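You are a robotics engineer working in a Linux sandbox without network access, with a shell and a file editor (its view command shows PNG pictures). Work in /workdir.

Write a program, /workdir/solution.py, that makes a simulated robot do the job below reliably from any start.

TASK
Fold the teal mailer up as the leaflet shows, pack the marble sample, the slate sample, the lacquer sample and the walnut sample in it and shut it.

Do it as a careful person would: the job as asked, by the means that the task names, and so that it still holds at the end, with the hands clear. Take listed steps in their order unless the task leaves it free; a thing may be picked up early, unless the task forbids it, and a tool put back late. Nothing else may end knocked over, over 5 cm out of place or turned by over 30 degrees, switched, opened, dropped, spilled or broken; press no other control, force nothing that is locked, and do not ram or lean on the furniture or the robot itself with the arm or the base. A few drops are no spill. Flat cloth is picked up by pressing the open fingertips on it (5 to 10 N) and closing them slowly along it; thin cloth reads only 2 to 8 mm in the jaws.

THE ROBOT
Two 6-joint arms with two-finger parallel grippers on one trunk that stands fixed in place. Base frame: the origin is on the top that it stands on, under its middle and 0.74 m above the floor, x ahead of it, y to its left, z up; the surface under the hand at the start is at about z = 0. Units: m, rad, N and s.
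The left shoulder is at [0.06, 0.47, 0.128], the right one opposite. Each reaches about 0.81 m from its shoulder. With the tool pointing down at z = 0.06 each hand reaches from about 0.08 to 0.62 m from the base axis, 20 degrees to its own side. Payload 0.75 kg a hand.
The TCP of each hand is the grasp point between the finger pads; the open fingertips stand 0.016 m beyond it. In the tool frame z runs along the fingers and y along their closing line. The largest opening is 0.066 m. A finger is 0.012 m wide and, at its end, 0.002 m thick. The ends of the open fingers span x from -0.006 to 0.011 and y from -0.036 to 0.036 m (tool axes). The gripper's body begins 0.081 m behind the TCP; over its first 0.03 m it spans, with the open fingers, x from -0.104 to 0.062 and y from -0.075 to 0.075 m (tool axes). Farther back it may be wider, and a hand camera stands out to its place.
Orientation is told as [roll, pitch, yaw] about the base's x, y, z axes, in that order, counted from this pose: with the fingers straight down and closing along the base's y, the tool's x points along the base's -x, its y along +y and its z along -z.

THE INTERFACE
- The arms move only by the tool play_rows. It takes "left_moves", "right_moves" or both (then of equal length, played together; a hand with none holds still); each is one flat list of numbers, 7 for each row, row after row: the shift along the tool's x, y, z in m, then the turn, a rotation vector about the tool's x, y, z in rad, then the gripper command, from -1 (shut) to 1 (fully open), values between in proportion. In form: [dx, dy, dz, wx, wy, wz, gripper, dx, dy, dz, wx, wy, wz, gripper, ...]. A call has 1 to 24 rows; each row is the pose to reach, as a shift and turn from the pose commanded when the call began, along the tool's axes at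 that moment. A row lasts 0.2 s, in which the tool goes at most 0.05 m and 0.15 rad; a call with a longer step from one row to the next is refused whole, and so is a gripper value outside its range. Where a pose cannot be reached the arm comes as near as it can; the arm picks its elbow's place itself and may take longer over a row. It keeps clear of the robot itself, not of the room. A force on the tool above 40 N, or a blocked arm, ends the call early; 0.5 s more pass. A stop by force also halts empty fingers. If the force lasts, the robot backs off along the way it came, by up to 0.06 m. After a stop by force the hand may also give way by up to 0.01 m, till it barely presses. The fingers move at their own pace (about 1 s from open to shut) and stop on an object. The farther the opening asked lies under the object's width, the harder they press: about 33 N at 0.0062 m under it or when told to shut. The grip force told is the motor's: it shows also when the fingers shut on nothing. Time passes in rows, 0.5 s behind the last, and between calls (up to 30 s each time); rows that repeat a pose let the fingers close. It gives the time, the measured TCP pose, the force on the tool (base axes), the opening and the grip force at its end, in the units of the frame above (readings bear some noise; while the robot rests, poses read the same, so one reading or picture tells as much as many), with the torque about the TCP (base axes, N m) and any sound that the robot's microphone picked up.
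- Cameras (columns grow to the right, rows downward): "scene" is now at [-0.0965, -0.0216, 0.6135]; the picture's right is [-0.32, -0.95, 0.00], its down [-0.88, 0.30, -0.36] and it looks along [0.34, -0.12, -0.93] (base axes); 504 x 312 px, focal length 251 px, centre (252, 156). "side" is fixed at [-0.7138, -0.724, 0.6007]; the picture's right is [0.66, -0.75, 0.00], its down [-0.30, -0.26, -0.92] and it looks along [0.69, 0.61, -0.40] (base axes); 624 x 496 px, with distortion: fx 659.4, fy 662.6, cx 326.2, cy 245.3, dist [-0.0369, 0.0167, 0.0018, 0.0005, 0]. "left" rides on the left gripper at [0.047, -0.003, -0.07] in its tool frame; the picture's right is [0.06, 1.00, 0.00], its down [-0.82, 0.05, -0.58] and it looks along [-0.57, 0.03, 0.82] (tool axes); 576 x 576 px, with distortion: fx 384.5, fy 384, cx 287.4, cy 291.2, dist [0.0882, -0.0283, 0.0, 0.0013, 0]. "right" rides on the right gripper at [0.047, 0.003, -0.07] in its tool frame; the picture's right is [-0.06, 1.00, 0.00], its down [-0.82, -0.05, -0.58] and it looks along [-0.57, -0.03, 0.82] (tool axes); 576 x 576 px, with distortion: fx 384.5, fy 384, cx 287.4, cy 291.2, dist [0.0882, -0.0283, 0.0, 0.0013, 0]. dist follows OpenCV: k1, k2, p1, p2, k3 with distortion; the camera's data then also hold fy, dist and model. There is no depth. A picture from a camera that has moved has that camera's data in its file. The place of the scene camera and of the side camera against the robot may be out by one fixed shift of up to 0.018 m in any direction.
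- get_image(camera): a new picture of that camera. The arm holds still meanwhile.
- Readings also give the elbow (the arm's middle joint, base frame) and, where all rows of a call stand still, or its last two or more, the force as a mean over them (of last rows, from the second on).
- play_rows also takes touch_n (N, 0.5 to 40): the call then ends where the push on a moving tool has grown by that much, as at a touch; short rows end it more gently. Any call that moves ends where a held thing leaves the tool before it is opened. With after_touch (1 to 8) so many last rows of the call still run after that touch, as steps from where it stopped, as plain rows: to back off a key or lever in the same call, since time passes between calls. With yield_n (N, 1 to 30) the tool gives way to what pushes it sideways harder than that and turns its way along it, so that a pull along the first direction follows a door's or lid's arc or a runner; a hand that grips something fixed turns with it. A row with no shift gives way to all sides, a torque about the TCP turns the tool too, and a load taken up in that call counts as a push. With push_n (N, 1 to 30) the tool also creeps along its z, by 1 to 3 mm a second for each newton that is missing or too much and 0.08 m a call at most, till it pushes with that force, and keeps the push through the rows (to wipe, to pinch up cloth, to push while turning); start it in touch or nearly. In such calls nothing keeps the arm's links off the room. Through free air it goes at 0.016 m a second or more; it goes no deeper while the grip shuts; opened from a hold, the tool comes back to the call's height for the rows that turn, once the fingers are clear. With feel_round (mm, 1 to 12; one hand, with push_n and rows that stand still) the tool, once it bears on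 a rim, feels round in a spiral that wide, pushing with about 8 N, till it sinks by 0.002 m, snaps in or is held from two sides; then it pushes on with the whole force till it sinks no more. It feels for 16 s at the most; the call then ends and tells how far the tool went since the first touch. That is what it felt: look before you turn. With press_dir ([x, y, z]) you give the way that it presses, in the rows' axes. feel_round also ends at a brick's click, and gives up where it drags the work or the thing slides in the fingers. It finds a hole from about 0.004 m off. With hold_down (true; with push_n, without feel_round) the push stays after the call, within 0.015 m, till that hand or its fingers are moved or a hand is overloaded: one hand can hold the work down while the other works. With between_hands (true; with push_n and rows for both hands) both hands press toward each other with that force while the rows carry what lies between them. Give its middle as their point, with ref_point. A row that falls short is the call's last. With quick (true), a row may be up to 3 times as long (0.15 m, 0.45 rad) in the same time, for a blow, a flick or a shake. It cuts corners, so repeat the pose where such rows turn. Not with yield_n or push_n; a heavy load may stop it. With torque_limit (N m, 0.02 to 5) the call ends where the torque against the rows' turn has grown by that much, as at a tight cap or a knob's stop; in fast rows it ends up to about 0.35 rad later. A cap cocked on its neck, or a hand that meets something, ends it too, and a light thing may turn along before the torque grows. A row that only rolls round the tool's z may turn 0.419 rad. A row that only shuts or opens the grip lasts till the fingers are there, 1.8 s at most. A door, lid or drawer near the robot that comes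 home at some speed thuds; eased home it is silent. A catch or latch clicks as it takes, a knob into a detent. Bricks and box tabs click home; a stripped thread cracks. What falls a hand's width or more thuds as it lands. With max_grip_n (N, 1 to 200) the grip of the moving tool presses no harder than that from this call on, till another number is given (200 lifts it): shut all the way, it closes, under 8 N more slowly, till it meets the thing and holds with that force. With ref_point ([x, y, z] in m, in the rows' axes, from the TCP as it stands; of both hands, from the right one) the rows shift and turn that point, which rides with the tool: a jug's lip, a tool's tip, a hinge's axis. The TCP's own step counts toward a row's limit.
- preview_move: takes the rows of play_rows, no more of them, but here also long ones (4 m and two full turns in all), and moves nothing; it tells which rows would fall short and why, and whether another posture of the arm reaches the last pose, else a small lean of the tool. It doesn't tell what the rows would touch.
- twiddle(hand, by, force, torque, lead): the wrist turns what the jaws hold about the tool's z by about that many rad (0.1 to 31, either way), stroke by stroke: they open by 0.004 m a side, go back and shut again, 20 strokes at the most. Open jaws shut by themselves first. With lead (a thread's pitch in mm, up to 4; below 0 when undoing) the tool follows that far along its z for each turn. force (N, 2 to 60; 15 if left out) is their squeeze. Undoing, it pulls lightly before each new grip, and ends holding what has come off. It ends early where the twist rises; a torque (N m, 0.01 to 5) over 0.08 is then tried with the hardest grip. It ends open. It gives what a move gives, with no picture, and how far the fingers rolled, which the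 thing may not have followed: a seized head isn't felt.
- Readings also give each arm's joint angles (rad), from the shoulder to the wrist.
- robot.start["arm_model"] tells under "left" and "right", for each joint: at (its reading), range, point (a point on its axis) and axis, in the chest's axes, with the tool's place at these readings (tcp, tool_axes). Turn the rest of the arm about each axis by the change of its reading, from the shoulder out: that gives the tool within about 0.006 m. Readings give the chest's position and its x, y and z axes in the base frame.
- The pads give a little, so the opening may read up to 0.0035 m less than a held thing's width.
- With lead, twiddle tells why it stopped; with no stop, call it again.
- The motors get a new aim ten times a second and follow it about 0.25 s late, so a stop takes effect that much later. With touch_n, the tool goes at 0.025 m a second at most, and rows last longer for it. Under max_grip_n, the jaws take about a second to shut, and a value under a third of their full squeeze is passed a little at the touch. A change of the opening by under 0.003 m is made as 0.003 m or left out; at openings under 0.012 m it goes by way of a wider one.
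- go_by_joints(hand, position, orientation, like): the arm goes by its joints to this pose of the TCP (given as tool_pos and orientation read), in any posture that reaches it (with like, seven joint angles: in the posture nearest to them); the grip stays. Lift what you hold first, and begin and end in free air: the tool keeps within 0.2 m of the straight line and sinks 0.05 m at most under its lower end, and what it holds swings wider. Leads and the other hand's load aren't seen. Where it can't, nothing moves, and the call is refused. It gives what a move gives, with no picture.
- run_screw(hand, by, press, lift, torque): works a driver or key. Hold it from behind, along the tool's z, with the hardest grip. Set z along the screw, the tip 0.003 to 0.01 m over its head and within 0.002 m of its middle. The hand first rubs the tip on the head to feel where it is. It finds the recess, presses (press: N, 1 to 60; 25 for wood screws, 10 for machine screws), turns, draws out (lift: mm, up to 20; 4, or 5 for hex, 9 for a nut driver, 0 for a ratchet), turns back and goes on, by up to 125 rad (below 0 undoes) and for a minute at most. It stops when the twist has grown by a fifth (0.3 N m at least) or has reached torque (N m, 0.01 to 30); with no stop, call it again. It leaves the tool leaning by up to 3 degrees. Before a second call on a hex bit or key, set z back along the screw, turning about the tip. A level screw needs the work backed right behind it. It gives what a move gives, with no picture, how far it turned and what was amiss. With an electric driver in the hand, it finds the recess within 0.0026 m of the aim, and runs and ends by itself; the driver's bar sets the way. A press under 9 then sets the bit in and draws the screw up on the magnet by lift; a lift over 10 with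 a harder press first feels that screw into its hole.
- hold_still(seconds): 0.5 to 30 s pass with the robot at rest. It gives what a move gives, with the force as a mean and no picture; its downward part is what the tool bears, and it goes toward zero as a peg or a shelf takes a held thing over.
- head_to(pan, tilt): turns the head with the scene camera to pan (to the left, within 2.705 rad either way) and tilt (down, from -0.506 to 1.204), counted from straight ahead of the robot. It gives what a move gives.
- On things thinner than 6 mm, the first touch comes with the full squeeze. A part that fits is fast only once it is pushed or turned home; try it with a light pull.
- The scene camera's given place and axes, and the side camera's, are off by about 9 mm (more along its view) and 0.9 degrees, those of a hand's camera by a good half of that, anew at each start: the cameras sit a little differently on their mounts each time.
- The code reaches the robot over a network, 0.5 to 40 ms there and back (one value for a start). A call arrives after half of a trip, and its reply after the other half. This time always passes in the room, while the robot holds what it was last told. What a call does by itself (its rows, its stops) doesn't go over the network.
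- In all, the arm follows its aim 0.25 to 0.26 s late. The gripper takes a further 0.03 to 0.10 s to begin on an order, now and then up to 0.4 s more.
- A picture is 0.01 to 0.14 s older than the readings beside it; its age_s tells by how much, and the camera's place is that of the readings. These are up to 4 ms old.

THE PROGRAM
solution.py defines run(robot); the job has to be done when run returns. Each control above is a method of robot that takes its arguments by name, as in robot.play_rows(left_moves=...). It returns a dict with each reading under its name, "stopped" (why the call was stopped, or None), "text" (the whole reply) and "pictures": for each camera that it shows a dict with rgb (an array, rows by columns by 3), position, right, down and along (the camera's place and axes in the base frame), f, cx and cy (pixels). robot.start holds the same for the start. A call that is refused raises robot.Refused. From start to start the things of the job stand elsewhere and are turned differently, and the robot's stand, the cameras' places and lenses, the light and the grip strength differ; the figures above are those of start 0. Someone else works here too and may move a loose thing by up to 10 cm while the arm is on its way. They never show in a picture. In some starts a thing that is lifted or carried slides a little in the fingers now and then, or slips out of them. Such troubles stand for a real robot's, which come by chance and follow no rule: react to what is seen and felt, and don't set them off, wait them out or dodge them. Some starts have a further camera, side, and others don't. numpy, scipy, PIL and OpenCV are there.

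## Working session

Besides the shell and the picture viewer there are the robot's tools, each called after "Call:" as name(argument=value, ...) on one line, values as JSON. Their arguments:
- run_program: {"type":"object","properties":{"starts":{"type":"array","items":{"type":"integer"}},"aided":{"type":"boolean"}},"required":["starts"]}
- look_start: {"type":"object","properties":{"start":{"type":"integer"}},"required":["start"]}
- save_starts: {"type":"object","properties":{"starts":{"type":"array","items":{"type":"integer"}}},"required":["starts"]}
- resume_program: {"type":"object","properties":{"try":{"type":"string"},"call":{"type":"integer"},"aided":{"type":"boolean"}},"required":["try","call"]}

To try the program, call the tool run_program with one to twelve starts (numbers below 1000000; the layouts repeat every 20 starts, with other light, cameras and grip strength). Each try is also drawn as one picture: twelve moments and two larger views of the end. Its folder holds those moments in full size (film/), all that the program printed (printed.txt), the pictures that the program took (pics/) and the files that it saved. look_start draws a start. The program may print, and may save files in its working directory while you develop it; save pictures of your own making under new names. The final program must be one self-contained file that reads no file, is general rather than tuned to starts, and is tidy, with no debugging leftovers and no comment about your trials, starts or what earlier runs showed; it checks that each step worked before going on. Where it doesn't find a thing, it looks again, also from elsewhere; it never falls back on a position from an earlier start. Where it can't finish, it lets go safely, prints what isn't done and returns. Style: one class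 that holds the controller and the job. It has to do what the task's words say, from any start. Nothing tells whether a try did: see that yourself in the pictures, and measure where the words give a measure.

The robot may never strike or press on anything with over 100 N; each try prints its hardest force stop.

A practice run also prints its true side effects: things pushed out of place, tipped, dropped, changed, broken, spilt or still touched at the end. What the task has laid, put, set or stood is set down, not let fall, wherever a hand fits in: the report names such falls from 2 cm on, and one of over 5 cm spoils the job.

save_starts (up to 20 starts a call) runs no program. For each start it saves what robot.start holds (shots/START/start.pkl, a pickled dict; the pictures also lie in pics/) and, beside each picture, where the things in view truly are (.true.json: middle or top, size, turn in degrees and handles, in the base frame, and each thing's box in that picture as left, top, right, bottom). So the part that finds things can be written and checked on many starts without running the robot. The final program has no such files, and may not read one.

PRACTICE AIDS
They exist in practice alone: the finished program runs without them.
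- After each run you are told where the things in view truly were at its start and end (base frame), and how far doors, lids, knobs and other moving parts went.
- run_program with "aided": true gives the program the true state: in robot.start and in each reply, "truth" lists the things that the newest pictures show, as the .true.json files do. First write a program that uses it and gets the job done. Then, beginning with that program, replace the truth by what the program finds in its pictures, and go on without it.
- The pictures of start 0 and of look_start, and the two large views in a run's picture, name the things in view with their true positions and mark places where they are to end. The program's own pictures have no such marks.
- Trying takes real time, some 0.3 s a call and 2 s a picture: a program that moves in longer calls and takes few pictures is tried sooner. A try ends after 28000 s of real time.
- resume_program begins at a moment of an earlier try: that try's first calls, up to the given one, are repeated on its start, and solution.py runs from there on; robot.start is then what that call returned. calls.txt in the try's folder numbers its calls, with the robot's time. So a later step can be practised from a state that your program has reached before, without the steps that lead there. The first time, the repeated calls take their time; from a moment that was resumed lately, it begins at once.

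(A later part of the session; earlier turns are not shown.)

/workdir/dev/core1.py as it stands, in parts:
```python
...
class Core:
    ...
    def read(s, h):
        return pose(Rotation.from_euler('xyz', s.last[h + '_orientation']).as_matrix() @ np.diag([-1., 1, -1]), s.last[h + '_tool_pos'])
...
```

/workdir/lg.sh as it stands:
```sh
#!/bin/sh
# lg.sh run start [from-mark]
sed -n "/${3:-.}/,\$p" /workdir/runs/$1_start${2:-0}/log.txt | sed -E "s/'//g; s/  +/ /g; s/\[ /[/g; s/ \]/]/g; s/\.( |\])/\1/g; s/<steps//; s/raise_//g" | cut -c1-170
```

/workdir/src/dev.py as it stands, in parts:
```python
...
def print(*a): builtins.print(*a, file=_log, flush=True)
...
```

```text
start 214: the program ran to its end; ended at 1125 s after 788 calls; force stops 0; side effects: none; picture: runs/089_start214/film.png
truly, at the start (base frame, m): teal mailer middle [0.101, 0.172, 0.002], turned -92.0 degrees; marble sample middle [0.121, -0.168, 0.014], turned -151.0 degrees; teal mailer inside top [0.105, 0.172, 0.003], turned -92.0 degrees; slate sample middle [0.093, -0.287, 0.014], turned -151.0 degrees; lacquer sample middle [0.051, -0.202, 0.014], turned -157.0 degrees; walnut sample middle [0.163, -0.252, 0.014], turned -157.0 degrees; teal mailer right lid wing middle [0.283, 0.055, 0.002], turned to 0.0 degrees (shut 90.0, open 0.0); teal mailer right back ear middle [0.189, 0.046, 0.002], turned to 0.0 degrees (shut 90.0, open 0.0); teal mailer lid middle [0.285, 0.166, 0.002], turned to -0.0 degrees (shut 90.0, open 0.0); blue pyjama top middle [0.324, -0.4, 0.029], its own corners (two of the hem, then the upper outer ends) [[0.372, -0.42, 0.002], [0.306, -0.414, 0.001], [0.238, -0.42, 0.001], [0.389, -0.362, 0.001]], the middle of its top edge [0.269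, -0.385, 0.022], 20% lying open; teal mailer tuck flap middle [0.373, 0.163, 0.002], turned to -0.0 degrees (shut 90.0, open 0.0); teal mailer right wall top middle [0.096, 0.007, 0.002], turned to 0.0 degrees (shut 90.0, open 0.0); teal mailer back wall middle [0.194, 0.169, 0.002], turned to -0.0 degrees (shut 90.0, open 0.0); teal mailer right inner wall middle [0.095, -0.027, 0.002], turned to 0.0 degrees (shut 90.0, open 0.0); teal mailer right outer wall middle [0.097, 0.042, 0.002], turned to 0.0 degrees (shut 90.0, open 0.0); mailer leaflet middle [0.539, 0.18, 0.133], turned -85.0 degrees
truly, at the end (base frame, m): teal mailer middle [0.236, 0.068, 0.002], turned -90.0 degrees; marble sample middle [0.27, 0.106, 0.011], turned -179.0 degrees; teal mailer inside top [0.24, 0.068, 0.003], turned -90.0 degrees; slate sample middle [0.272, 0.033, 0.011], turned -1.0 degrees; lacquer sample middle [0.214, 0.103, 0.011], turned -180.0 degrees; walnut sample middle [0.219, 0.033, 0.011], turned 0.0 degrees; blue pyjama top middle [0.324, -0.4, 0.029], its own corners (two of the hem, then the upper outer ends) [[0.372, -0.42, 0.002], [0.306, -0.414, 0.001], [0.238, -0.42, 0.001], [0.389, -0.362, 0.001]], the middle of its top edge [0.269, -0.385, 0.022], 20% lying open; teal mailer left wall top middle [0.236, 0.164, 0.065], turned to 81.9 degrees (shut 90.0, open 0.0); teal mailer left back ear middle [0.269, 0.164, 0.031], turned to 89.6 degrees (shut 90.0, open 0.0); teal mailer left outer wall middle [0.236, 0.167, 0.033], turned to 89.6 degrees (shut 90.0, open 0.0); fingertip towel middle [0.28, 0.71, 0.023], its own corners [[0.336, 0.695, 0.003], [0.292, 0.608, 0.003], [0.227, 0.621, 0.003], [0.358, 0.745, 0.003]], 27% lying open; teal mailer left inner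 wall middle [0.236, 0.16, 0.034], turned to 97.4 degrees (shut 90.0, open 0.0); teal mailer left lid wing middle [0.236, 0.156, 0.039], turned to 89.1 degrees (shut 90.0, open 0.0); fingertip towel middle [0.454, 0.679, 0.019], its own corners [[0.475, 0.755, 0.003], [0.546, 0.674, 0.003], [0.334, 0.617, 0.003], [0.464, 0.736, 0.029]], 33% lying open; teal mailer left front ear middle [0.201, 0.163, 0.032], turned to 89.5 degrees (shut 90.0, open 0.0); sample board middle [0.107, -0.227, 0.005], turned -154.0 degrees
truly, parts that move: teal mailer right lid wing turns from 90 (shut) to 0 (open) degrees: 0 at the start, 0 to 157.2 on the way, 89.1 at the end; teal mailer right back ear turns from 90 (shut) to 0 (open) degrees: 0 at the start, -34.3 to 157.9 on the way, 89.6 at the end; teal mailer lid turns from 90 (shut) to 0 (open) degrees: -0 at the start, -6.3 to 91 on the way, 91 at the end; teal mailer tuck flap turns from 90 (shut) to 0 (open) degrees: -0 at the start, -1.2 to 120.4 on the way, 88.6 at the end; teal mailer right wall top turns from 90 (shut) to 0 (open) degrees: 0 at the start, -0.1 to 97.9 on the way, 84.7 at the end; teal mailer back wall turns from 90 (shut) to 0 (open) degrees: -0 at the start, -0 to 149.1 on the way, 91.2 at the end; teal mailer right inner wall turns from 90 (shut) to 0 (open) degrees: 0 at the start, 0 to 110.5 on the way, 94.7 at the end; teal mailer right outer wall turns from 90 (shut) to 0 (open) degrees: 0 at the start, -0.1 to 91.1 on the way, 89.6 at the end

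start 215: the program ran to its end; ended at 1190 s after 840 calls; force stops 1, the hardest at 40 N; side effects: none; picture: runs/089_start215/film.png
truly, at the start (base frame, m): teal mailer middle [0.112, 0.177, 0.002], turned -117.0 degrees; marble sample middle [0.001, -0.223, 0.014], turned -75.0 degrees; teal mailer inside top [0.115, 0.175, 0.003], turned -117.0 degrees; slate sample middle [0.109, -0.279, 0.014], turned -75.0 degrees; lacquer sample middle [0.017, -0.299, 0.014], turned -81.0 degrees; walnut sample middle [0.093, -0.203, 0.014], turned -81.0 degrees; fingertip towel middle [0.454, 0.679, 0.019], its own corners [[0.475, 0.755, 0.003], [0.546, 0.674, 0.003], [0.334, 0.617, 0.003], [0.464, 0.736, 0.029]], 33% lying open; blue pyjama top middle [0.324, -0.4, 0.029], its own corners (two of the hem, then the upper outer ends) [[0.372, -0.42, 0.002], [0.306, -0.414, 0.001], [0.238, -0.42, 0.001], [0.389, -0.362, 0.001]], the middle of its top edge [0.269, -0.385, 0.022], 20% lying open; teal mailer left inner wall middle [0.201, 0.355, 0.002], turned to 0.0 degrees (shut 90.0, open 0.0); fingertip towel middle [0.28, 0.71, 0.023], its own corners [[0.336, 0.695, 0.003], [0.292, 0.608, 0.003], [0.227, 0.621, 0.003], [0.358, 0.745, 0.003]], 27% lying open; teal mailer left wall top middle [0.186, 0.324, 0.002], turned to 0.0 degrees (shut 90.0, open 0.0); teal mailer left back ear middle [0.249, 0.245, 0.002], turned to 0.0 degrees (shut 90.0, open 0.0); teal mailer left outer wall middle [0.17, 0.293, 0.002], turned to 0.0 degrees (shut 90.0, open 0.0); teal mailer left lid wing middle [0.327, 0.193, 0.002], turned to 0.0 degrees (shut 90.0, open 0.0); mailer leaflet middle [0.533, 0.171, 0.133], turned -74.0 degrees; teal mailer left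 front ear middle [0.085, 0.328, 0.002], turned to -0.0 degrees (shut 90.0, open 0.0)
truly, at the end (base frame, m): teal mailer middle [0.24, 0.065, 0.002], turned -91.0 degrees; marble sample middle [0.278, 0.101, 0.011], turned -1.0 degrees; teal mailer inside top [0.244, 0.065, 0.003], turned -91.0 degrees; slate sample middle [0.279, 0.028, 0.011], turned -1.0 degrees; lacquer sample middle [0.224, 0.099, 0.011], turned -1.0 degrees; walnut sample middle [0.218, 0.029, 0.011], turned 179.0 degrees; blue pyjama top middle [0.324, -0.4, 0.029], its own corners (two of the hem, then the upper outer ends) [[0.372, -0.42, 0.002], [0.306, -0.414, 0.001], [0.238, -0.42, 0.001], [0.389, -0.362, 0.001]], the middle of its top edge [0.269, -0.385, 0.022], 20% lying open; teal mailer left wall top middle [0.242, 0.16, 0.065], turned to 77.8 degrees (shut 90.0, open 0.0); teal mailer left back ear middle [0.275, 0.159, 0.031], turned to 89.6 degrees (shut 90.0, open 0.0); teal mailer left outer wall middle [0.242, 0.163, 0.033], turned to 89.7 degrees (shut 90.0, open 0.0); teal mailer left inner wall middle [0.242, 0.156, 0.035], turned to 101.4 degrees (shut 90.0, open 0.0); fingertip towel middle [0.28, 0.71, 0.023], its own corners [[0.336, 0.695, 0.003], [0.292, 0.608, 0.003], [0.227, 0.621, 0.003], [0.358, 0.745, 0.003]], 27% lying open; teal mailer left lid wing middle [0.242, 0.152, 0.039], turned to 89.1 degrees (shut 90.0, open 0.0); teal mailer left front ear middle [0.208, 0.161, 0.032], turned to 89.6 degrees (shut 90.0, open 0.0); fingertip towel middle [0.454, 0.679, 0.019], its own corners [[0.475, 0.755, 0.003], [0.546, 0.674, 0.003], [0.334, 0.617, 0.003], [0.464, 0.736, 0.029]], 33% lying open; mailer leaflet middle [0.533, 0.171, 0.133], turned -74.0 degrees
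truly, parts that move: teal mailer left inner wall turns from 90 (shut) to 0 (open) degrees: 0 at the start, 0 to 123.6 on the way, 101.4 at the end; teal mailer left wall top turns from 90 (shut) to 0 (open) degrees: 0 at the start, -0.1 to 85 on the way, 77.8 at the end; teal mailer left back ear turns from 90 (shut) to 0 (open) degrees: 0 at the start, -15.8 to 156.5 on the way, 89.6 at the end; teal mailer left outer wall turns from 90 (shut) to 0 (open) degrees: 0 at the start, -0.1 to 90.5 on the way, 89.7 at the end; teal mailer left lid wing turns from 90 (shut) to 0 (open) degrees: 0 at the start, 0 to 156.6 on the way, 89.1 at the end; teal mailer left front ear turns from 90 (shut) to 0 (open) degrees: -0 at the start, -46.9 to 146.8 on the way, 89.6 at the end; teal mailer right back ear turns from 90 (shut) to 0 (open) degrees: 0 at the start, -36 to 156.8 on the way, 89.6 at the end; teal mailer back wall turns from 90 (shut) to 0 (open) degrees: -0 at the start, -0 to 149.4 on the way, 91.2 at the end

start 216: the program ran to its end; ended at 1139 s after 816 calls; force stops 2, the hardest at 41 N; side effects: none; picture: runs/089_start216/film.png
truly, at the start (base frame, m): teal mailer middle [0.149, 0.155, 0.002], turned -102.0 degrees; marble sample middle [0.028, -0.331, 0.014], turned -3.0 degrees; teal mailer inside top [0.153, 0.154, 0.003], turned -102.0 degrees; slate sample middle [0.115, -0.245, 0.014], turned -3.0 degrees; lacquer sample middle [0.106, -0.339, 0.014], turned -9.0 degrees; walnut sample middle [0.038, -0.237, 0.014], turned -9.0 degrees; blue pyjama top middle [0.324, -0.4, 0.029], its own corners (two of the hem, then the upper outer ends) [[0.372, -0.42, 0.002], [0.306, -0.414, 0.001], [0.238, -0.42,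 0.001], [0.389, -0.362, 0.001]], the middle of its top edge [0.269, -0.385, 0.022], 20% lying open; fingertip towel middle [0.454, 0.679, 0.019], its own corners [[0.475, 0.755, 0.003], [0.546, 0.674, 0.003], [0.334, 0.617, 0.003], [0.464, 0.736, 0.029]], 33% lying open; teal mailer left inner wall middle [0.191, 0.35, 0.002], turned to 0.0 degrees (shut 90.0, open 0.0); teal mailer left lid wing middle [0.354, 0.224, 0.002], turned to 0.0 degrees (shut 90.0, open 0.0); teal mailer left back ear middle [0.265, 0.256, 0.002], turned to 0.0 degrees (shut 90.0, open 0.0); fingertip towel middle [0.28, 0.71, 0.023], its own corners [[0.336, 0.695, 0.003], [0.292, 0.608, 0.003], [0.227, 0.621, 0.003], [0.358, 0.745, 0.003]], 27% lying open; teal mailer left wall top middle [0.184, 0.316, 0.002], turned to 0.0 degrees (shut 90.0, open 0.0); teal mailer left outer wall middle [0.176, 0.282, 0.002], turned to 0.0 degrees (shut 90.0, open 0.0); mailer leaflet middle [0.556, 0.135, 0.133], turned -79.0 degrees; sample board middle [0.072, -0.288, 0.005], turned -6.0 degrees
truly, at the end (base frame, m): teal mailer middle [0.239, 0.071, 0.002], turned -89.0 degrees; marble sample middle [0.273, 0.107, 0.011], turned 91.0 degrees; teal mailer inside top [0.243, 0.071, 0.003], turned -89.0 degrees; slate sample middle [0.279, 0.036, 0.011], turned 1.0 degrees; lacquer sample middle [0.223, 0.109, 0.019], turned 91.0 degrees; walnut sample middle [0.218, 0.037, 0.011], turned -1.0 degrees; blue pyjama top middle [0.324, -0.4, 0.029], its own corners (two of the hem, then the upper outer ends) [[0.372, -0.42, 0.002], [0.306, -0.414, 0.001], [0.238, -0.42, 0.001], [0.389, -0.362, 0.001]], the middle of its top edge [0.269, -0.385, 0.022], 20% lying open; teal mailer left wall top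 middle [0.238, 0.166, 0.065], turned to 82.1 degrees (shut 90.0, open 0.0); teal mailer left back ear middle [0.272, 0.167, 0.031], turned to 89.6 degrees (shut 90.0, open 0.0); teal mailer left outer wall middle [0.238, 0.17, 0.033], turned to 89.6 degrees (shut 90.0, open 0.0); fingertip towel middle [0.28, 0.71, 0.023], its own corners [[0.336, 0.695, 0.003], [0.292, 0.608, 0.003], [0.227, 0.621, 0.003], [0.358, 0.745, 0.003]], 27% lying open; teal mailer left inner wall middle [0.238, 0.162, 0.034], turned to 97.2 degrees (shut 90.0, open 0.0); teal mailer left lid wing middle [0.239, 0.158, 0.039], turned to 89.1 degrees (shut 90.0, open 0.0); fingertip towel middle [0.454, 0.679, 0.019], its own corners [[0.475, 0.755, 0.003], [0.546, 0.674, 0.003], [0.334, 0.617, 0.003], [0.464, 0.736, 0.029]], 33% lying open; teal mailer left front ear middle [0.204, 0.166, 0.032], turned to 89.5 degrees (shut 90.0, open 0.0); sample board middle [0.072, -0.288, 0.005], turned -6.0 degrees
truly, parts that move: teal mailer left inner wall turns from 90 (shut) to 0 (open) degrees: 0 at the start, 0 to 111.8 on the way, 97.2 at the end; teal mailer left lid wing turns from 90 (shut) to 0 (open) degrees: 0 at the start, 0 to 155.9 on the way, 89.1 at the end; teal mailer left back ear turns from 90 (shut) to 0 (open) degrees: 0 at the start, -15.2 to 152.2 on the way, 89.6 at the end; teal mailer left wall top turns from 90 (shut) to 0 (open) degrees: 0 at the start, -0.1 to 98.3 on the way, 82.1 at the end; teal mailer left outer wall turns from 90 (shut) to 0 (open) degrees: 0 at the start, -0.1 to 90.6 on the way, 89.6 at the end; teal mailer right back ear turns from 90 (shut) to 0 (open) degrees: 0 at the start, -35.7 to 158 on the way, 89.6 at the end; teal mailer right outer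 wall turns from 90 (shut) to 0 (open) degrees: 0 at the start, -0.1 to 91.2 on the way, 89.7 at the end; teal mailer right wall top turns from 90 (shut) to 0 (open) degrees: 0 at the start, -1.4 to 89.9 on the way, 78.9 at the end

start 217: the program ran to its end; ended at 1204 s after 848 calls; force stops 1, the hardest at 40 N; side effects: none; picture: runs/089_start217/film.png
truly, at the start (base frame, m): teal mailer middle [0.041, 0.184, 0.002], turned -109.0 degrees; marble sample middle [0.126, -0.253, 0.014], turned 129.0 degrees; teal mailer inside top [0.045, 0.183, 0.003], turned -109.0 degrees; slate sample middle [0.005, -0.246, 0.014], turned 129.0 degrees; lacquer sample middle [0.081, -0.19, 0.014], turned 123.0 degrees; walnut sample middle [0.05, -0.309, 0.014], turned 123.0 degrees; blue pyjama top middle [0.324, -0.4, 0.029], its own corners (two of the hem, then the upper outer ends) [[0.372, -0.42, 0.002], [0.306, -0.414, 0.001], [0.238, -0.42, 0.001], [0.389, -0.362, 0.001]], the middle of its top edge [0.269, -0.385, 0.022], 20% lying open; fingertip towel middle [0.454, 0.679, 0.019], its own corners [[0.475, 0.755, 0.003], [0.546, 0.674, 0.003], [0.334, 0.617, 0.003], [0.464, 0.736, 0.029]], 33% lying open; mailer leaflet middle [0.544, 0.195, 0.133], turned -73.0 degrees; fingertip towel middle [0.28, 0.71, 0.023], its own corners [[0.336, 0.695, 0.003], [0.292, 0.608, 0.003], [0.227, 0.621, 0.003], [0.358, 0.745, 0.003]], 27% lying open; sample board middle [0.066, -0.25, 0.005], turned 126.0 degrees; teal mailer left lid wing middle [0.252, 0.229, 0.002], turned to 0.0 degrees (shut 90.0, open 0.0); teal mailer left back ear middle [0.167, 0.271, 0.002], turned to 0.0 degrees (shut 90.0, open 0.0); teal mailer left inner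 wall middle [0.105, 0.373, 0.002], turned to 0.0 degrees (shut 90.0, open 0.0); teal mailer left wall top middle [0.094, 0.341, 0.002], turned to 0.0 degrees (shut 90.0, open 0.0); teal mailer left outer wall middle [0.083, 0.308, 0.002], turned to 0.0 degrees (shut 90.0, open 0.0)
truly, at the end (base frame, m): teal mailer middle [0.24, 0.068, 0.002], turned -90.0 degrees; marble sample middle [0.276, 0.107, 0.011], turned 0.0 degrees; teal mailer inside top [0.244, 0.068, 0.003], turned -90.0 degrees; slate sample middle [0.278, 0.033, 0.011], turned 176.0 degrees; lacquer sample middle [0.219, 0.105, 0.011], turned -1.0 degrees; walnut sample middle [0.217, 0.034, 0.011], turned 178.0 degrees; blue pyjama top middle [0.324, -0.4, 0.029], its own corners (two of the hem, then the upper outer ends) [[0.372, -0.42, 0.002], [0.306, -0.414, 0.001], [0.238, -0.42, 0.001], [0.389, -0.362, 0.001]], the middle of its top edge [0.269, -0.385, 0.022], 20% lying open; teal mailer left wall top middle [0.24, 0.164, 0.065], turned to 81.5 degrees (shut 90.0, open 0.0); teal mailer left back ear middle [0.273, 0.164, 0.031], turned to 89.6 degrees (shut 90.0, open 0.0); teal mailer left outer wall middle [0.24, 0.167, 0.033], turned to 89.6 degrees (shut 90.0, open 0.0); fingertip towel middle [0.28, 0.71, 0.023], its own corners [[0.336, 0.695, 0.003], [0.292, 0.608, 0.003], [0.227, 0.621, 0.003], [0.358, 0.745, 0.003]], 27% lying open; teal mailer left inner wall middle [0.24, 0.16, 0.035], turned to 97.8 degrees (shut 90.0, open 0.0); teal mailer left lid wing middle [0.24, 0.156, 0.039], turned to 89.1 degrees (shut 90.0, open 0.0); fingertip towel middle [0.454, 0.679, 0.019], its own corners [[0.475, 0.755, 0.003], [0.546, 0.674, 0.003], [0.334, 0.617, 0.003], [0.464, 0.736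, 0.029]], 33% lying open; teal mailer left front ear middle [0.205, 0.164, 0.032], turned to 89.5 degrees (shut 90.0, open 0.0); mailer leaflet middle [0.544, 0.195, 0.133], turned -73.0 degrees
truly, parts that move: teal mailer left lid wing turns from 90 (shut) to 0 (open) degrees: 0 at the start, 0 to 155.7 on the way, 89.1 at the end; teal mailer left back ear turns from 90 (shut) to 0 (open) degrees: 0 at the start, -17.2 to 154.4 on the way, 89.6 at the end; teal mailer left inner wall turns from 90 (shut) to 0 (open) degrees: 0 at the start, 0 to 119.6 on the way, 97.8 at the end; teal mailer left wall top turns from 90 (shut) to 0 (open) degrees: 0 at the start, -0.2 to 98.8 on the way, 81.5 at the end; teal mailer left outer wall turns from 90 (shut) to 0 (open) degrees: 0 at the start, -0.1 to 90.5 on the way, 89.6 at the end; teal mailer right back ear turns from 90 (shut) to 0 (open) degrees: 0 at the start, -36.3 to 154.9 on the way, 89.6 at the end; teal mailer back wall turns from 90 (shut) to 0 (open) degrees: -0 at the start, -0 to 150 on the way, 91 at the end; teal mailer right outer wall turns from 90 (shut) to 0 (open) degrees: 0 at the start, -0.1 to 91.3 on the way, 89.7 at the end

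start 219: the program ran to its end; ended at 1193 s after 827 calls; force stops 1, the hardest at 40 N; side effects: none; picture: runs/089_start219/film.png
truly, at the start (base frame, m): teal mailer middle [0.13, 0.177, 0.002], turned -57.0 degrees; marble sample middle [0.158, -0.219, 0.014], turned 145.0 degrees; teal mailer inside top [0.134, 0.18, 0.003], turned -57.0 degrees; slate sample middle [0.038, -0.245, 0.014], turned 145.0 degrees; lacquer sample middle [0.097, -0.171, 0.014], turned 139.0 degrees; walnut sample middle [0.1, -0.293, 0.014], turned 139.0 degrees; teal mailer right inner wall middle [0.239, 0.011, 0.002], turned to 0.0 degrees (shut 90.0, open 0.0); teal mailer right wall top middle [0.22, 0.039, 0.002], turned to 0.0 degrees (shut 90.0, open 0.0); teal mailer right outer wall middle [0.201, 0.068, 0.002], turned to 0.0 degrees (shut 90.0, open 0.0); teal mailer right back ear middle [0.274, 0.125, 0.002], turned to 0.0 degrees (shut 90.0, open 0.0); teal mailer right front ear middle [0.12, 0.025, 0.002], turned to -0.0 degrees (shut 90.0, open 0.0); blue pyjama top middle [0.324, -0.4, 0.029], its own corners (two of the hem, then the upper outer ends) [[0.372, -0.42, 0.002], [0.306, -0.414, 0.001], [0.238, -0.42, 0.001], [0.389, -0.362, 0.001]], the middle of its top edge [0.269, -0.385, 0.022], 20% lying open; mailer leaflet middle [0.53, 0.095, 0.133], turned -107.0 degrees; teal mailer right lid wing middle [0.346, 0.186, 0.002], turned to 0.0 degrees (shut 90.0, open 0.0); teal mailer back wall middle [0.208, 0.228, 0.002], turned to -0.0 degrees (shut 90.0, open 0.0); teal mailer front wall middle [0.053, 0.127, 0.002], turned to 0.0 degrees (shut 90.0, open 0.0)
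truly, at the end (base frame, m): teal mailer middle [0.237, 0.07, 0.002], turned -89.0 degrees; marble sample middle [0.273, 0.109, 0.011], turned 179.0 degrees; teal mailer inside top [0.241, 0.07, 0.003], turned -89.0 degrees; slate sample middle [0.276, 0.035, 0.011], turned 179.0 degrees; lacquer sample middle [0.217, 0.106, 0.011], turned 0.0 degrees; walnut sample middle [0.219, 0.034, 0.011], turned 180.0 degrees; blue pyjama top middle [0.324, -0.4, 0.029], its own corners (two of the hem, then the upper outer ends) [[0.372, -0.42, 0.002], [0.306, -0.414, 0.001], [0.238, -0.42, 0.001], [0.389, -0.362, 0.001]], the middle of its top edge [0.269, -0.385, 0.022], 20% lying open; teal mailer left wall top middle [0.236, 0.166, 0.065], turned to 80.9 degrees (shut 90.0, open 0.0); fingertip towel middle [0.28, 0.71, 0.023], its own corners [[0.336, 0.695, 0.003], [0.292, 0.608, 0.003], [0.227, 0.621, 0.003], [0.358, 0.745, 0.003]], 27% lying open; teal mailer left back ear middle [0.269, 0.166, 0.031], turned to 89.6 degrees (shut 90.0, open 0.0); teal mailer left outer wall middle [0.236, 0.169, 0.033], turned to 89.6 degrees (shut 90.0, open 0.0); teal mailer left inner wall middle [0.236, 0.162, 0.035], turned to 98.4 degrees (shut 90.0, open 0.0); teal mailer left lid wing middle [0.236, 0.158, 0.039], turned to 89.1 degrees (shut 90.0, open 0.0); fingertip towel middle [0.454, 0.679, 0.019], its own corners [[0.475, 0.755, 0.003], [0.546, 0.674, 0.003], [0.334, 0.617, 0.003], [0.464, 0.736, 0.029]], 33% lying open; teal mailer left front ear middle [0.202, 0.165, 0.032], turned to 89.5 degrees (shut 90.0, open 0.0); sample board middle [0.098, -0.232, 0.005], turned 142.0 degrees
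truly, parts that move: teal mailer right inner wall turns from 90 (shut) to 0 (open) degrees: 0 at the start, 0 to 120 on the way, 99.5 at the end; teal mailer right wall top turns from 90 (shut) to 0 (open) degrees: 0 at the start, -1.1 to 97.2 on the way, 79.8 at the end; teal mailer right outer wall turns from 90 (shut) to 0 (open) degrees: 0 at the start, -0.1 to 90.9 on the way, 89.6 at the end; teal mailer right back ear turns from 90 (shut) to 0 (open) degrees: 0 at the start, -37 to 155.6 on the way, 89.6 at the end; teal mailer right front ear turns from 90 (shut) to 0 (open) degrees: -0 at the start, -54.2 to 172 on the way, 89.6 at the end; teal mailer right lid wing turns from 90 (shut) to 0 (open) degrees: 0 at the start, -0.1 to 155.7 on the way, 89.1 at the end; teal mailer back wall turns from 90 (shut) to 0 (open) degrees: -0 at the start, -0 to 150.1 on the way, 91.2 at the end; teal mailer front wall turns from 90 (shut) to 0 (open) degrees: 0 at the start, 0 to 155.2 on the way, 89.2 at the end

start 226: the program ran to its end; ended at 1109 s after 801 calls; force stops 0; side effects: none; picture: runs/089_start226/film.png
truly, at the start (base frame, m): teal mailer middle [0.119, 0.174, 0.002], turned -118.0 degrees; marble sample middle [0.074, -0.129, 0.014], turned -96.0 degrees; teal mailer inside top [0.123, 0.172, 0.003], turned -118.0 degrees; slate sample middle [0.154, -0.221, 0.014], turned -96.0 degrees; lacquer sample middle [0.062, -0.206, 0.014], turned -102.0 degrees; walnut sample middle [0.167, -0.144, 0.014], turned -102.0 degrees; teal mailer tuck flap middle [0.359, 0.046, 0.002], turned to -0.0 degrees (shut 90.0, open 0.0); teal mailer lid middle [0.282, 0.087, 0.002], turned to -0.0 degrees (shut 90.0, open 0.0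); mailer leaflet middle [0.524, 0.154, 0.133], turned -90.0 degrees; teal mailer left lid wing middle [0.335, 0.184, 0.002], turned to 0.0 degrees (shut 90.0, open 0.0); teal mailer right lid wing middle [0.231, -0.011, 0.002], turned to 0.0 degrees (shut 90.0, open 0.0); teal mailer back wall middle [0.201, 0.13, 0.002], turned to -0.0 degrees (shut 90.0, open 0.0); teal mailer left back ear middle [0.258, 0.239, 0.002], turned to 0.0 degrees (shut 90.0, open 0.0); teal mailer right back ear middle [0.143, 0.023, 0.002], turned to 0.0 degrees (shut 90.0, open 0.0); blue pyjama top middle [0.324, -0.4, 0.029], its own corners (two of the hem, then the upper outer ends) [[0.372, -0.42, 0.002], [0.306, -0.414, 0.001], [0.238, -0.42, 0.001], [0.389, -0.362, 0.001]], the middle of its top edge [0.269, -0.385, 0.022], 20% lying open; sample board middle [0.114, -0.175, 0.005], turned -99.0 degrees
truly, at the end (base frame, m): teal mailer middle [0.237, 0.069, 0.002], turned -90.0 degrees; marble sample middle [0.271, 0.107, 0.011], turned 3.0 degrees; teal mailer inside top [0.241, 0.069, 0.003], turned -90.0 degrees; slate sample middle [0.273, 0.035, 0.011], turned 0.0 degrees; lacquer sample middle [0.216, 0.106, 0.011], turned 0.0 degrees; walnut sample middle [0.216, 0.032, 0.011], turned 2.0 degrees; blue pyjama top middle [0.324, -0.4, 0.029], its own corners (two of the hem, then the upper outer ends) [[0.372, -0.42, 0.002], [0.306, -0.414, 0.001], [0.238, -0.42, 0.001], [0.389, -0.362, 0.001]], the middle of its top edge [0.269, -0.385, 0.022], 20% lying open; teal mailer left wall top middle [0.236, 0.164, 0.065], turned to 81.5 degrees (shut 90.0, open 0.0); fingertip towel middle [0.28, 0.71, 0.023], its own corners [[0.336, 0.695, 0.003], [0.292, 0.608, 0.003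], [0.227, 0.621, 0.003], [0.358, 0.745, 0.003]], 27% lying open; teal mailer left back ear middle [0.27, 0.165, 0.031], turned to 89.6 degrees (shut 90.0, open 0.0); teal mailer left outer wall middle [0.236, 0.168, 0.033], turned to 89.6 degrees (shut 90.0, open 0.0); fingertip towel middle [0.454, 0.679, 0.019], its own corners [[0.475, 0.755, 0.003], [0.546, 0.674, 0.003], [0.334, 0.617, 0.003], [0.464, 0.736, 0.029]], 33% lying open; teal mailer left inner wall middle [0.236, 0.161, 0.035], turned to 97.7 degrees (shut 90.0, open 0.0); teal mailer left lid wing middle [0.237, 0.157, 0.039], turned to 89.1 degrees (shut 90.0, open 0.0); teal mailer left front ear middle [0.202, 0.164, 0.032], turned to 89.5 degrees (shut 90.0, open 0.0); mailer leaflet middle [0.524, 0.154, 0.133], turned -90.0 degrees
truly, parts that move: teal mailer tuck flap turns from 90 (shut) to 0 (open) degrees: -0 at the start, -1.2 to 124.8 on the way, 88.6 at the end; teal mailer lid turns from 90 (shut) to 0 (open) degrees: -0 at the start, -6.1 to 91 on the way, 91 at the end; teal mailer left lid wing turns from 90 (shut) to 0 (open) degrees: 0 at the start, 0 to 155.9 on the way, 89.1 at the end; teal mailer right lid wing turns from 90 (shut) to 0 (open) degrees: 0 at the start, 0 to 153.9 on the way, 89.1 at the end; teal mailer back wall turns from 90 (shut) to 0 (open) degrees: -0 at the start, -0 to 149.4 on the way, 91.2 at the end; teal mailer left back ear turns from 90 (shut) to 0 (open) degrees: 0 at the start, -15.8 to 152.9 on the way, 89.6 at the end; teal mailer right back ear turns from 90 (shut) to 0 (open) degrees: 0 at the start, -35.5 to 154.6 on the way, 89.6 at the end; teal mailer right outer wall turns from 90 (shut) to 0 (open) degrees: 0 at the start, -0.1 to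 91.2 on the way, 89.6 at the end

start 227: the program ran to its end; ended at 1145 s after 814 calls; force stops 1, the hardest at 40 N; side effects: none; picture: runs/089_start227/film.png
truly, at the start (base frame, m): teal mailer middle [0.047, 0.174, 0.002], turned -107.0 degrees; marble sample middle [0.042, -0.13, 0.014], turned -79.0 degrees; teal mailer inside top [0.05, 0.173, 0.003], turned -107.0 degrees; slate sample middle [0.146, -0.195, 0.014], turned -79.0 degrees; lacquer sample middle [0.053, -0.208, 0.014], turned -85.0 degrees; walnut sample middle [0.135, -0.118, 0.014], turned -85.0 degrees; teal mailer tuck flap middle [0.307, 0.095, 0.002], turned to -0.0 degrees (shut 90.0, open 0.0); teal mailer lid middle [0.223, 0.12, 0.002], turned to -0.0 degrees (shut 90.0, open 0.0); blue pyjama top middle [0.324, -0.4, 0.029], its own corners (two of the hem, then the upper outer ends) [[0.372, -0.42, 0.002], [0.306, -0.414, 0.001], [0.238, -0.42, 0.001], [0.389, -0.362, 0.001]], the middle of its top edge [0.269, -0.385, 0.022], 20% lying open; teal mailer right lid wing middle [0.192, 0.014, 0.002], turned to 0.0 degrees (shut 90.0, open 0.0); teal mailer left lid wing middle [0.256, 0.226, 0.002], turned to 0.0 degrees (shut 90.0, open 0.0); mailer leaflet middle [0.551, 0.221, 0.133], turned -96.0 degrees; teal mailer back wall middle [0.136, 0.147, 0.002], turned to -0.0 degrees (shut 90.0, open 0.0); teal mailer right back ear middle [0.099, 0.03, 0.002], turned to 0.0 degrees (shut 90.0, open 0.0); teal mailer left back ear middle [0.17, 0.264, 0.002], turned to 0.0 degrees (shut 90.0, open 0.0); sample board middle [0.094, -0.163, 0.005], turned -82.0 degrees
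truly, at the end (base frame, m): teal mailer middle [0.238, 0.07, 0.002], turned -90.0 degrees; marble sample middle [0.27, 0.107, 0.011], turned -179.0 degrees; teal mailer inside top [0.242, 0.07, 0.003], turned -90.0 degrees; slate sample middle [0.277, 0.035, 0.011], turned -2.0 degrees; lacquer sample middle [0.218, 0.105, 0.011], turned 1.0 degrees; walnut sample middle [0.221, 0.033, 0.011], turned 0.0 degrees; blue pyjama top middle [0.324, -0.4, 0.029], its own corners (two of the hem, then the upper outer ends) [[0.372, -0.42, 0.002], [0.306, -0.414, 0.001], [0.238, -0.42, 0.001], [0.389, -0.362, 0.001]], the middle of its top edge [0.269, -0.385, 0.022], 20% lying open; teal mailer left wall top middle [0.238, 0.165, 0.065], turned to 89.6 degrees (shut 90.0, open 0.0); fingertip towel middle [0.28, 0.71, 0.023], its own corners [[0.336, 0.695, 0.003], [0.292, 0.608, 0.003], [0.227, 0.621, 0.003], [0.358, 0.745, 0.003]], 27% lying open; teal mailer left back ear middle [0.271, 0.165, 0.031], turned to 89.6 degrees (shut 90.0, open 0.0); teal mailer left outer wall middle [0.238, 0.168, 0.033], turned to 89.6 degrees (shut 90.0, open 0.0); fingertip towel middle [0.454, 0.679, 0.019], its own corners [[0.475, 0.755, 0.003], [0.546, 0.674, 0.003], [0.334, 0.617, 0.003], [0.464, 0.736, 0.029]], 33% lying open; teal mailer left inner wall middle [0.238, 0.161, 0.034], turned to 89.7 degrees (shut 90.0, open 0.0); teal mailer left lid wing middle [0.238, 0.157, 0.039], turned to 89.1 degrees (shut 90.0, open 0.0); mailer leaflet middle [0.551, 0.221, 0.133], turned -96.0 degrees; teal mailer left front ear middle [0.203, 0.165, 0.032], turned to 89.5 degrees (shut 90.0, open 0.0)
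truly, parts that move: teal mailer tuck flap turns from 90 (shut) to 0 (open) degrees: -0 at the start, -1.7 to 121.9 on the way, 88.6 at the end; teal mailer lid turns from 90 (shut) to 0 (open) degrees: -0 at the start, -5.7 to 91 on the way, 91 at the end; teal mailer right lid wing turns from 90 (shut) to 0 (open) degrees: 0 at the start, 0 to 156.7 on the way, 89.1 at the end; teal mailer left lid wing turns from 90 (shut) to 0 (open) degrees: 0 at the start, 0 to 155.6 on the way, 89.1 at the end; teal mailer back wall turns from 90 (shut) to 0 (open) degrees: -0 at the start, -0 to 149.6 on the way, 91.2 at the end; teal mailer right back ear turns from 90 (shut) to 0 (open) degrees: 0 at the start, -35.3 to 154.9 on the way, 89.6 at the end; teal mailer left back ear turns from 90 (shut) to 0 (open) degrees: 0 at the start, -16.4 to 151.5 on the way, 89.6 at the end; teal mailer right outer wall turns from 90 (shut) to 0 (open) degrees: 0 at the start, -0.1 to 91.1 on the way, 89.6 at the end
```

```bash
cd /workdir; cat > /tmp/summ.py <<'EOF'
import sys,glob,re
for d in sorted(glob.glob('/workdir/runs/%s_start*'%sys.argv[1])):
    L=open(d+'/log.txt').read().split('\n'); ang={}
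    for l in L:
        if l.startswith('L '):
            for k,v in re.findall(r'(\w+) (-?\d+)\([+-]\d+\)',l): ang[k]=int(v)
    print(d.split('start')[1],'lid',ang.get('l'),'tf',ang.get('tf'),'|',' '.join(l.replace('Trying to ','') for l in L if l.startswith(('Trying','Not done','CRASH'))))
EOF
python3 /tmp/summ.py 089; python3 /tmp/kn2.py 089 | cut -c1-130
```

```text
208 lid None tf 56 | pack the walnut sample: the sample is not where it was seen.
210 lid None tf 56 | pack the slate sample: the sample has slipped out of the fingers.
211 lid None tf 54 | fold the right wall: the right wall springs open again.
212 lid None tf 54 | 
213 lid None tf 55 | fold the right wall: the right hand has run into something. fold the right wall: the right hand has run into something. fold the right wall: the right wall springs open again.
214 lid None tf 54 | 
215 lid None tf 56 | 
216 lid None tf 56 | 
217 lid None tf 55 | calibrate the right arm: the right hand finds no clear way.
219 lid None tf 56 | calibrate the left arm: the left hand cannot get there.
226 lid None tf 55 | 
227 lid None tf 54 | 
089_215 l bz  0.2 i0 36 ev  0.9 z10 -0.2 v45  0.5 z45  0.7 F19 z70 -5.0 w 25.5 26.4 31.0 39.7 => t78 i62 
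089_210 l bz  0.3 i0 34 ev  2.5 z10  1.4 v45 -0.5 z45  0.8 F15 z70 -5.1 w 25.3 25.9 31.6 37.7 => t92 i51 
089_215 r bz  1.0 i0 41 ev  0.4 z10 -2.1 v45 -0.3 z45 -3.8 F22 z70 -2.9 w 25.2 26.4 32.2 36.8 => t94 i48 
089_214 l bz -0.4 i0 32 ev  1.6 z10  0.1 v45  1.3 z45  0.3 F18 z70 -5.0 w 24.2 24.7 32.6 39.1 => t97 i45 
089_227 r bz  0.2 i0 25 ev  0.7 z10 -0.7 v45 -1.4 z45 -1.1 F15 z70 -4.2 w 23.4 24.8 30.1 36.5 => t97 i43 
089_208 l bz -0.6 i0 35 ev  5.2 z10 -1.2 v45  3.1 z45  0.0 F20 z70 -2.1 w 23.8 25.4 33.1 39.4 => t98 i48 
089_211 l bz  0.5 i0 34 ev  2.6 z10 -0.3 v45  1.6 z45  0.6 F19 z70 -2.4 w 25.2 26.4 31.8 40.5 => t98 i45 
089_212 l bz  0.2 i0 33 ev -2.3 z10 -0.5 v45 -0.4 z45  0.5 F14 z70 -3.4 w 24.2 25.5 33.0 40.0 => t98 i47 
089_213 l bz  0.4 i0 33 ev  2.2 z10  0.6 v45  0.8 z45  1.4 F16 z70 -4.5 w 25.2 26.0 31.9 37.6 => t98 i47 
089_214 r bz  1.3 i0 36 ev -1.9 z10 -0.4 v45  3.0 z45 -0.5 F19 z70 -1.5 w 23.5 25.2 31.7 39.4 => t98 i44 
089_216 l bz -0.0 i0 34 ev -1.5 z10 -1.8 v45  3.4 z45 -0.7 F21 z70 -2.4 w 25.2 26.4 32.2 39.6 => t98 i48 
089_217 l bz -0.4 i0 33 ev  2.1 z10 -0.8 v45  1.8 z45  0.0 F20 z70 -4.1 w 23.8 24.7 30.6 37.0 => t98 i45 
089_219 l bz  0.3 i0 36 ev -1.6 z10  0.7 v45  0.2 z45  0.7 F17 z70 -4.4 w 23.8 24.6 30.2 37.0 => t98 i47 
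089_226 l bz  0.6 i0 32 ev -2.3 z10 -0.6 v45  1.5 z45 -0.1 F17 z70 -2.7 w 23.5 24.6 29.7 39.7 => t98 i45 
089_226 r bz -0.1 i0 36 ev  1.0 z10 -2.3 v45  0.9 z45 -1.2 F21 z70 -0.9 w 23.5 24.0 30.0 35.9 => t98 i48 
089_227 l bz -0.2 i0 32 ev -1.8 z10 -1.1 v45  3.0 z45 -0.1 F20 z70 -1.6 w 23.4 24.7 30.4 35.9 => t98 i46 
089_211 r bz  1.0 i0 39 ev -2.4 z10 -0.7 v45  2.1 z45 -1.1 F27 z70  2.8 w 23.5 23.1 29.9 37.1 => t63 i39 !
089_216 r bz -0.6 i0 37 ev  0.5 z10 -3.4 v45  3.0 z45 -4.9 F19 z70 -3.0 w 25.4 26.2 30.4 38.8 => t77 i57 !
089_213 r bz -0.0 i0 33 ev -2.1 z10 -1.7 v45  1.2 z45 -1.6 F18 z70 -0.9 w 23.2 24.1 28.6 36.0 => t78 i31 !
089_217 r bz  0.2 i0 30 ev -1.8 z10 -1.4 v45  0.7 z45 -1.0 F18 z70 -1.1 w 23.4 24.1 27.9 36.9 => t80 i30 !
089_219 r bz  0.3 i0 34 ev  2.7 z10 -0.4 v45 -0.8 z45 -1.9 F16 z70 -1.8 w 23.5 23.5 27.5 38.6 => t83 i47 !
089_212 r bz -0.0 i0 34 ev  3.5 z10 -0.4 v45 -0.8 z45 -2.1 F17 z70 -1.7 w 23.8 24.6 28.8 38.4 => t86 i22 !
089_210 r bz  2.3 i0 33 ev -3.6 z10 -0.9 v45 -0.2 z45 -1.2 F20 z70 -0.4 w 23.5 24.1 28.3 35.8 => t87 i43 !
089_208 r bz  0.5 i0 34 ev -6.4 z10 -0.7 v45  1.2 z45 -2.9 F14 z70 -2.4 w 23.8 24.6 28.9 35.9 => t92 i38 !
```

```bash
cd /workdir; grep -c "packed and shut" runs/089_start*/log.txt | tr '\n' ' ' | sed 's/runs\/089_start//g; s/\/log.txt//g'; echo; ./lg.sh 089 213 "roll_side<fold_side" | sed -n '1,42p' | sed -E 's/ lift [-0-9.]+//; s/\(the readings.*//' | cut -c1-130
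```

```text
208:1 210:1 211:1 212:1 213:1 214:1 215:1 216:1 217:1 219:1 226:1 227:1 
L 346 roll_side<fold_side [274 200 1] e [-2.2 1.5 0.7] s78 rwat 78(+13) rowa 91(-1) rfe 119(-36) riwa 31(+5) rbe 98(-14) 
 at 347 (90, 89, 37) r tip [-19.8 -89.4 57.3] err [-2.6 1.1 6.5] F 11 w 18.6
 at 348 (90, 88, 42) r tip [-19.5 -84.1 55.2] err [-6.7 3.4 5.7] F 18 w 26.6
 at 349 (90, 88, 50) r tip [-13.4 -78.5 40.5] err [-3 2.7 7.3] F 22 w 36.9
 !! 350 roll<fold_side stopped in row 6 (right hand): the held thing left the tool
 at 351 (90, 90, 68) r tip [-12.1 -85.5 34.1] err [-2.4 2.9 1.5] F 14 w 23.6
 !! 354 reach<pinch_side stopped in row 1 (right hand): the held thing left the tool
 at 356 trimmed r tip [-13.1 -91.1 26] err [-3.4 -2.2 -6.6] F 5 w 23.2
 at 357 pinched r tip [-14.9 -95.2 30.3] err [-5.3 0.2 -5.4] F 17 w 13.9
 at 358 level r tip [-11.4 -97.8 28] err [-1.7 -2.5 -4.5] F 21 w 8.3
 at 359 dragged r tip [-10.3 -97.5 27.4] err [-0.4 -2.4 5] F 22 w 8.5
 at 365 trimmed r tip [-8.9 -95.8 35.6] err [0.8 -0.8 3.1] F 15 w 15.1
 at 366 pinched r tip [-7.2 -96.1 37.6] err [2.2 -0.7 2] F 13 w 13.0
 at 367 level r tip [-7.3 -98.1 34.6] err [2.3 -2.8 2.1] F 22 w 8.4
 at 368 dragged r tip [-7.7 -98.3 31] err [2.3 -3.2 8.6] F 30 w 8.7
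 at 374 trimmed r tip [-10 -95.6 31.9] err [-0.3 -0.4 -0.6] F 15 w 15.6
 at 375 pinched r tip [-9.1 -95.7 35.4] err [0.3 -0.4 -0.3] F 15 w 13.7
 at 376 level r tip [-7.3 -97.9 31.8] err [2.4 -2.6 -0.7] F 20 w 8.3
 at 377 dragged r tip [-7.3 -97.9 30.9] err [2.6 -2.8 8.5] F 37 w 8.3
 !! 378 pinch_side<fold_side stopped in row 2 (right hand): the force on the tool passed its limit at 40 N 
Trying to fold the right wall: the right hand has run into something.
L 387 regroup [268 197 -2] e [-3.2 2.2 0.5] s85 l67 r89 rwat 46(-15) riwa 70(+15) rfe 90(-7) rowa 76(-0) rbe 87(-3) 
L 393 regroup [269 199 -2] e [-2 1.7 0.9] s68 
L 396 approach<grip_front_wall [269 199 -2] e [-2.2 2.4 0.7] s62 l88 rfe 90(-7) riwa 69(+16) 
L 402 grip_front_wall<hold_for [272 200 -2] e [-2.3 2.8 0.8] s62 rfe 90(-7) 
L 406 carry<hold_for [271 189 0] e [-1.8 2 0.8] s86 rfe 90(-8) 
L 412 approach<roll_side [270 189 0] e [-2.5 2.1 0.3] s79 r78 rwat 46(-14) riwa 69(+12) rowa 52(-0) rfe 90(-10) 
 !! 418 roll<roll_side stopped in row 6 (right hand): the held thing left the tool
 at 419 (90, 70, 35) r tip [-19.9 -95.2 52.7] err [0.1 -0.6 -2.1] F 10 w 23.8
 at 420 (90, 90, 35) r tip [-20.8 -91.4 43.9] err [-0.8 1.9 -3.2] F 12 w 31.9
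 at 421 (90, 90, 35) r tip [-21.2 -88.7 37] err [-1.3 2 -3.3] F 14 w 38.7
L 423 roll_side<fold_side [271 190 0] e [-1.7 3 0.4] s80 rowa 88(+4) rfe 89(-9) rwat 79(+11) riwa 73(-37) rbe 89(-6) 
 !! 424 roll<fold_side stopped in row 6 (right hand): the held thing left the tool
 at 425 (90, 89, 37) r tip [-23.7 -92.2 43.9] err [-6.2 -1.3 -6.5] F 7 w 23.7
 at 426 (90, 88, 42) r tip [-17.8 -86.9 46.5] err [-4.8 0.7 -3] F 14 w 25.6
 at 427 (90, 88, 50) r tip [-14 -78.7 39.4] err [-3.5 2.4 6.3] F 24 w 38.9
 at 428 (90, 90, 68) r tip [-12.7 -85.6 38.2] err [-2.9 2.8 5.6] F 20 w 23.6
 !! 429 reach<pinch_side stopped in row 1 (right hand): the held thing left the tool
 at 433 trimmed r tip [-11.7 -87.5 31.2] err [-1.9 1.1 -1.4] F 11 w 22.6
 at 434 pinched r tip [-14.8 -92.8 34.5] err [-5.2 2.5 -1.2] F 16 w 13.7
 at 435 level r tip [-13.9 -95.6 31.9] err [-4.1 -0.4 -0.5] F 17 w 8.3
 at 436 dragged r tip [-13.6 -95.5 30.7] err [-3.6 -0.5 8.3] F 25 w 8.5
```

```bash
cd /workdir; ./lg.sh 089 217 | grep -B4 -A3 "^Trying" | cut -c1-150;  ./lg.sh 089 219 | grep -B5 -A2 "^Trying" | cut -c1-200
```

```text
L 52 calibrate [35 186 -19] e [-6 1.5 -0.1] s82 r75 
L 56 calibrate [36 186 -19] e [-5.2 1.4 0.1] s79 r79 
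L 62 calibrate [36 185 -19] e [-5 0.9 0.2] s82 r89 
 route calibrate right cost 243.4 ends 83 55
Trying to calibrate the right arm: the right hand finds no clear way.
L 68 regroup [36 185 -19] e [-4.9 0.7 0.1] s80 l50 r86 
L 74 regroup [36 185 -19] e [-4.9 0.9 0.2] s82 
L 79 calibrate [36 185 -19] e [-5.2 1.2 0.1] s83 r84 
L 2 find_mailer [139 170 33] e [9.3 -7.6 -0.2] s84 
MARK find_the_mailer call 3 t 2.8
 RAW out of reach, approached as far as the arm can: row 8 (row 8: joint 5 at its end (1 is at the shoulder); short by 0.014 m and 0.035 rad) / right_tool_pos: [0.3065, -
 !! 5 calibrate left hand short: row 8 (row 8: joint 5 at its end (1 is at the shoulder); short by 0.014 m and 0.035 rad)
Trying to calibrate the left arm: the left hand cannot get there.
L 9 regroup [138 171 33] e [8 -5.9 -0.5] s85 l84 r50 
L 16 regroup [138 173 33] e [7.4 -4.9 -0.4] s86 
```

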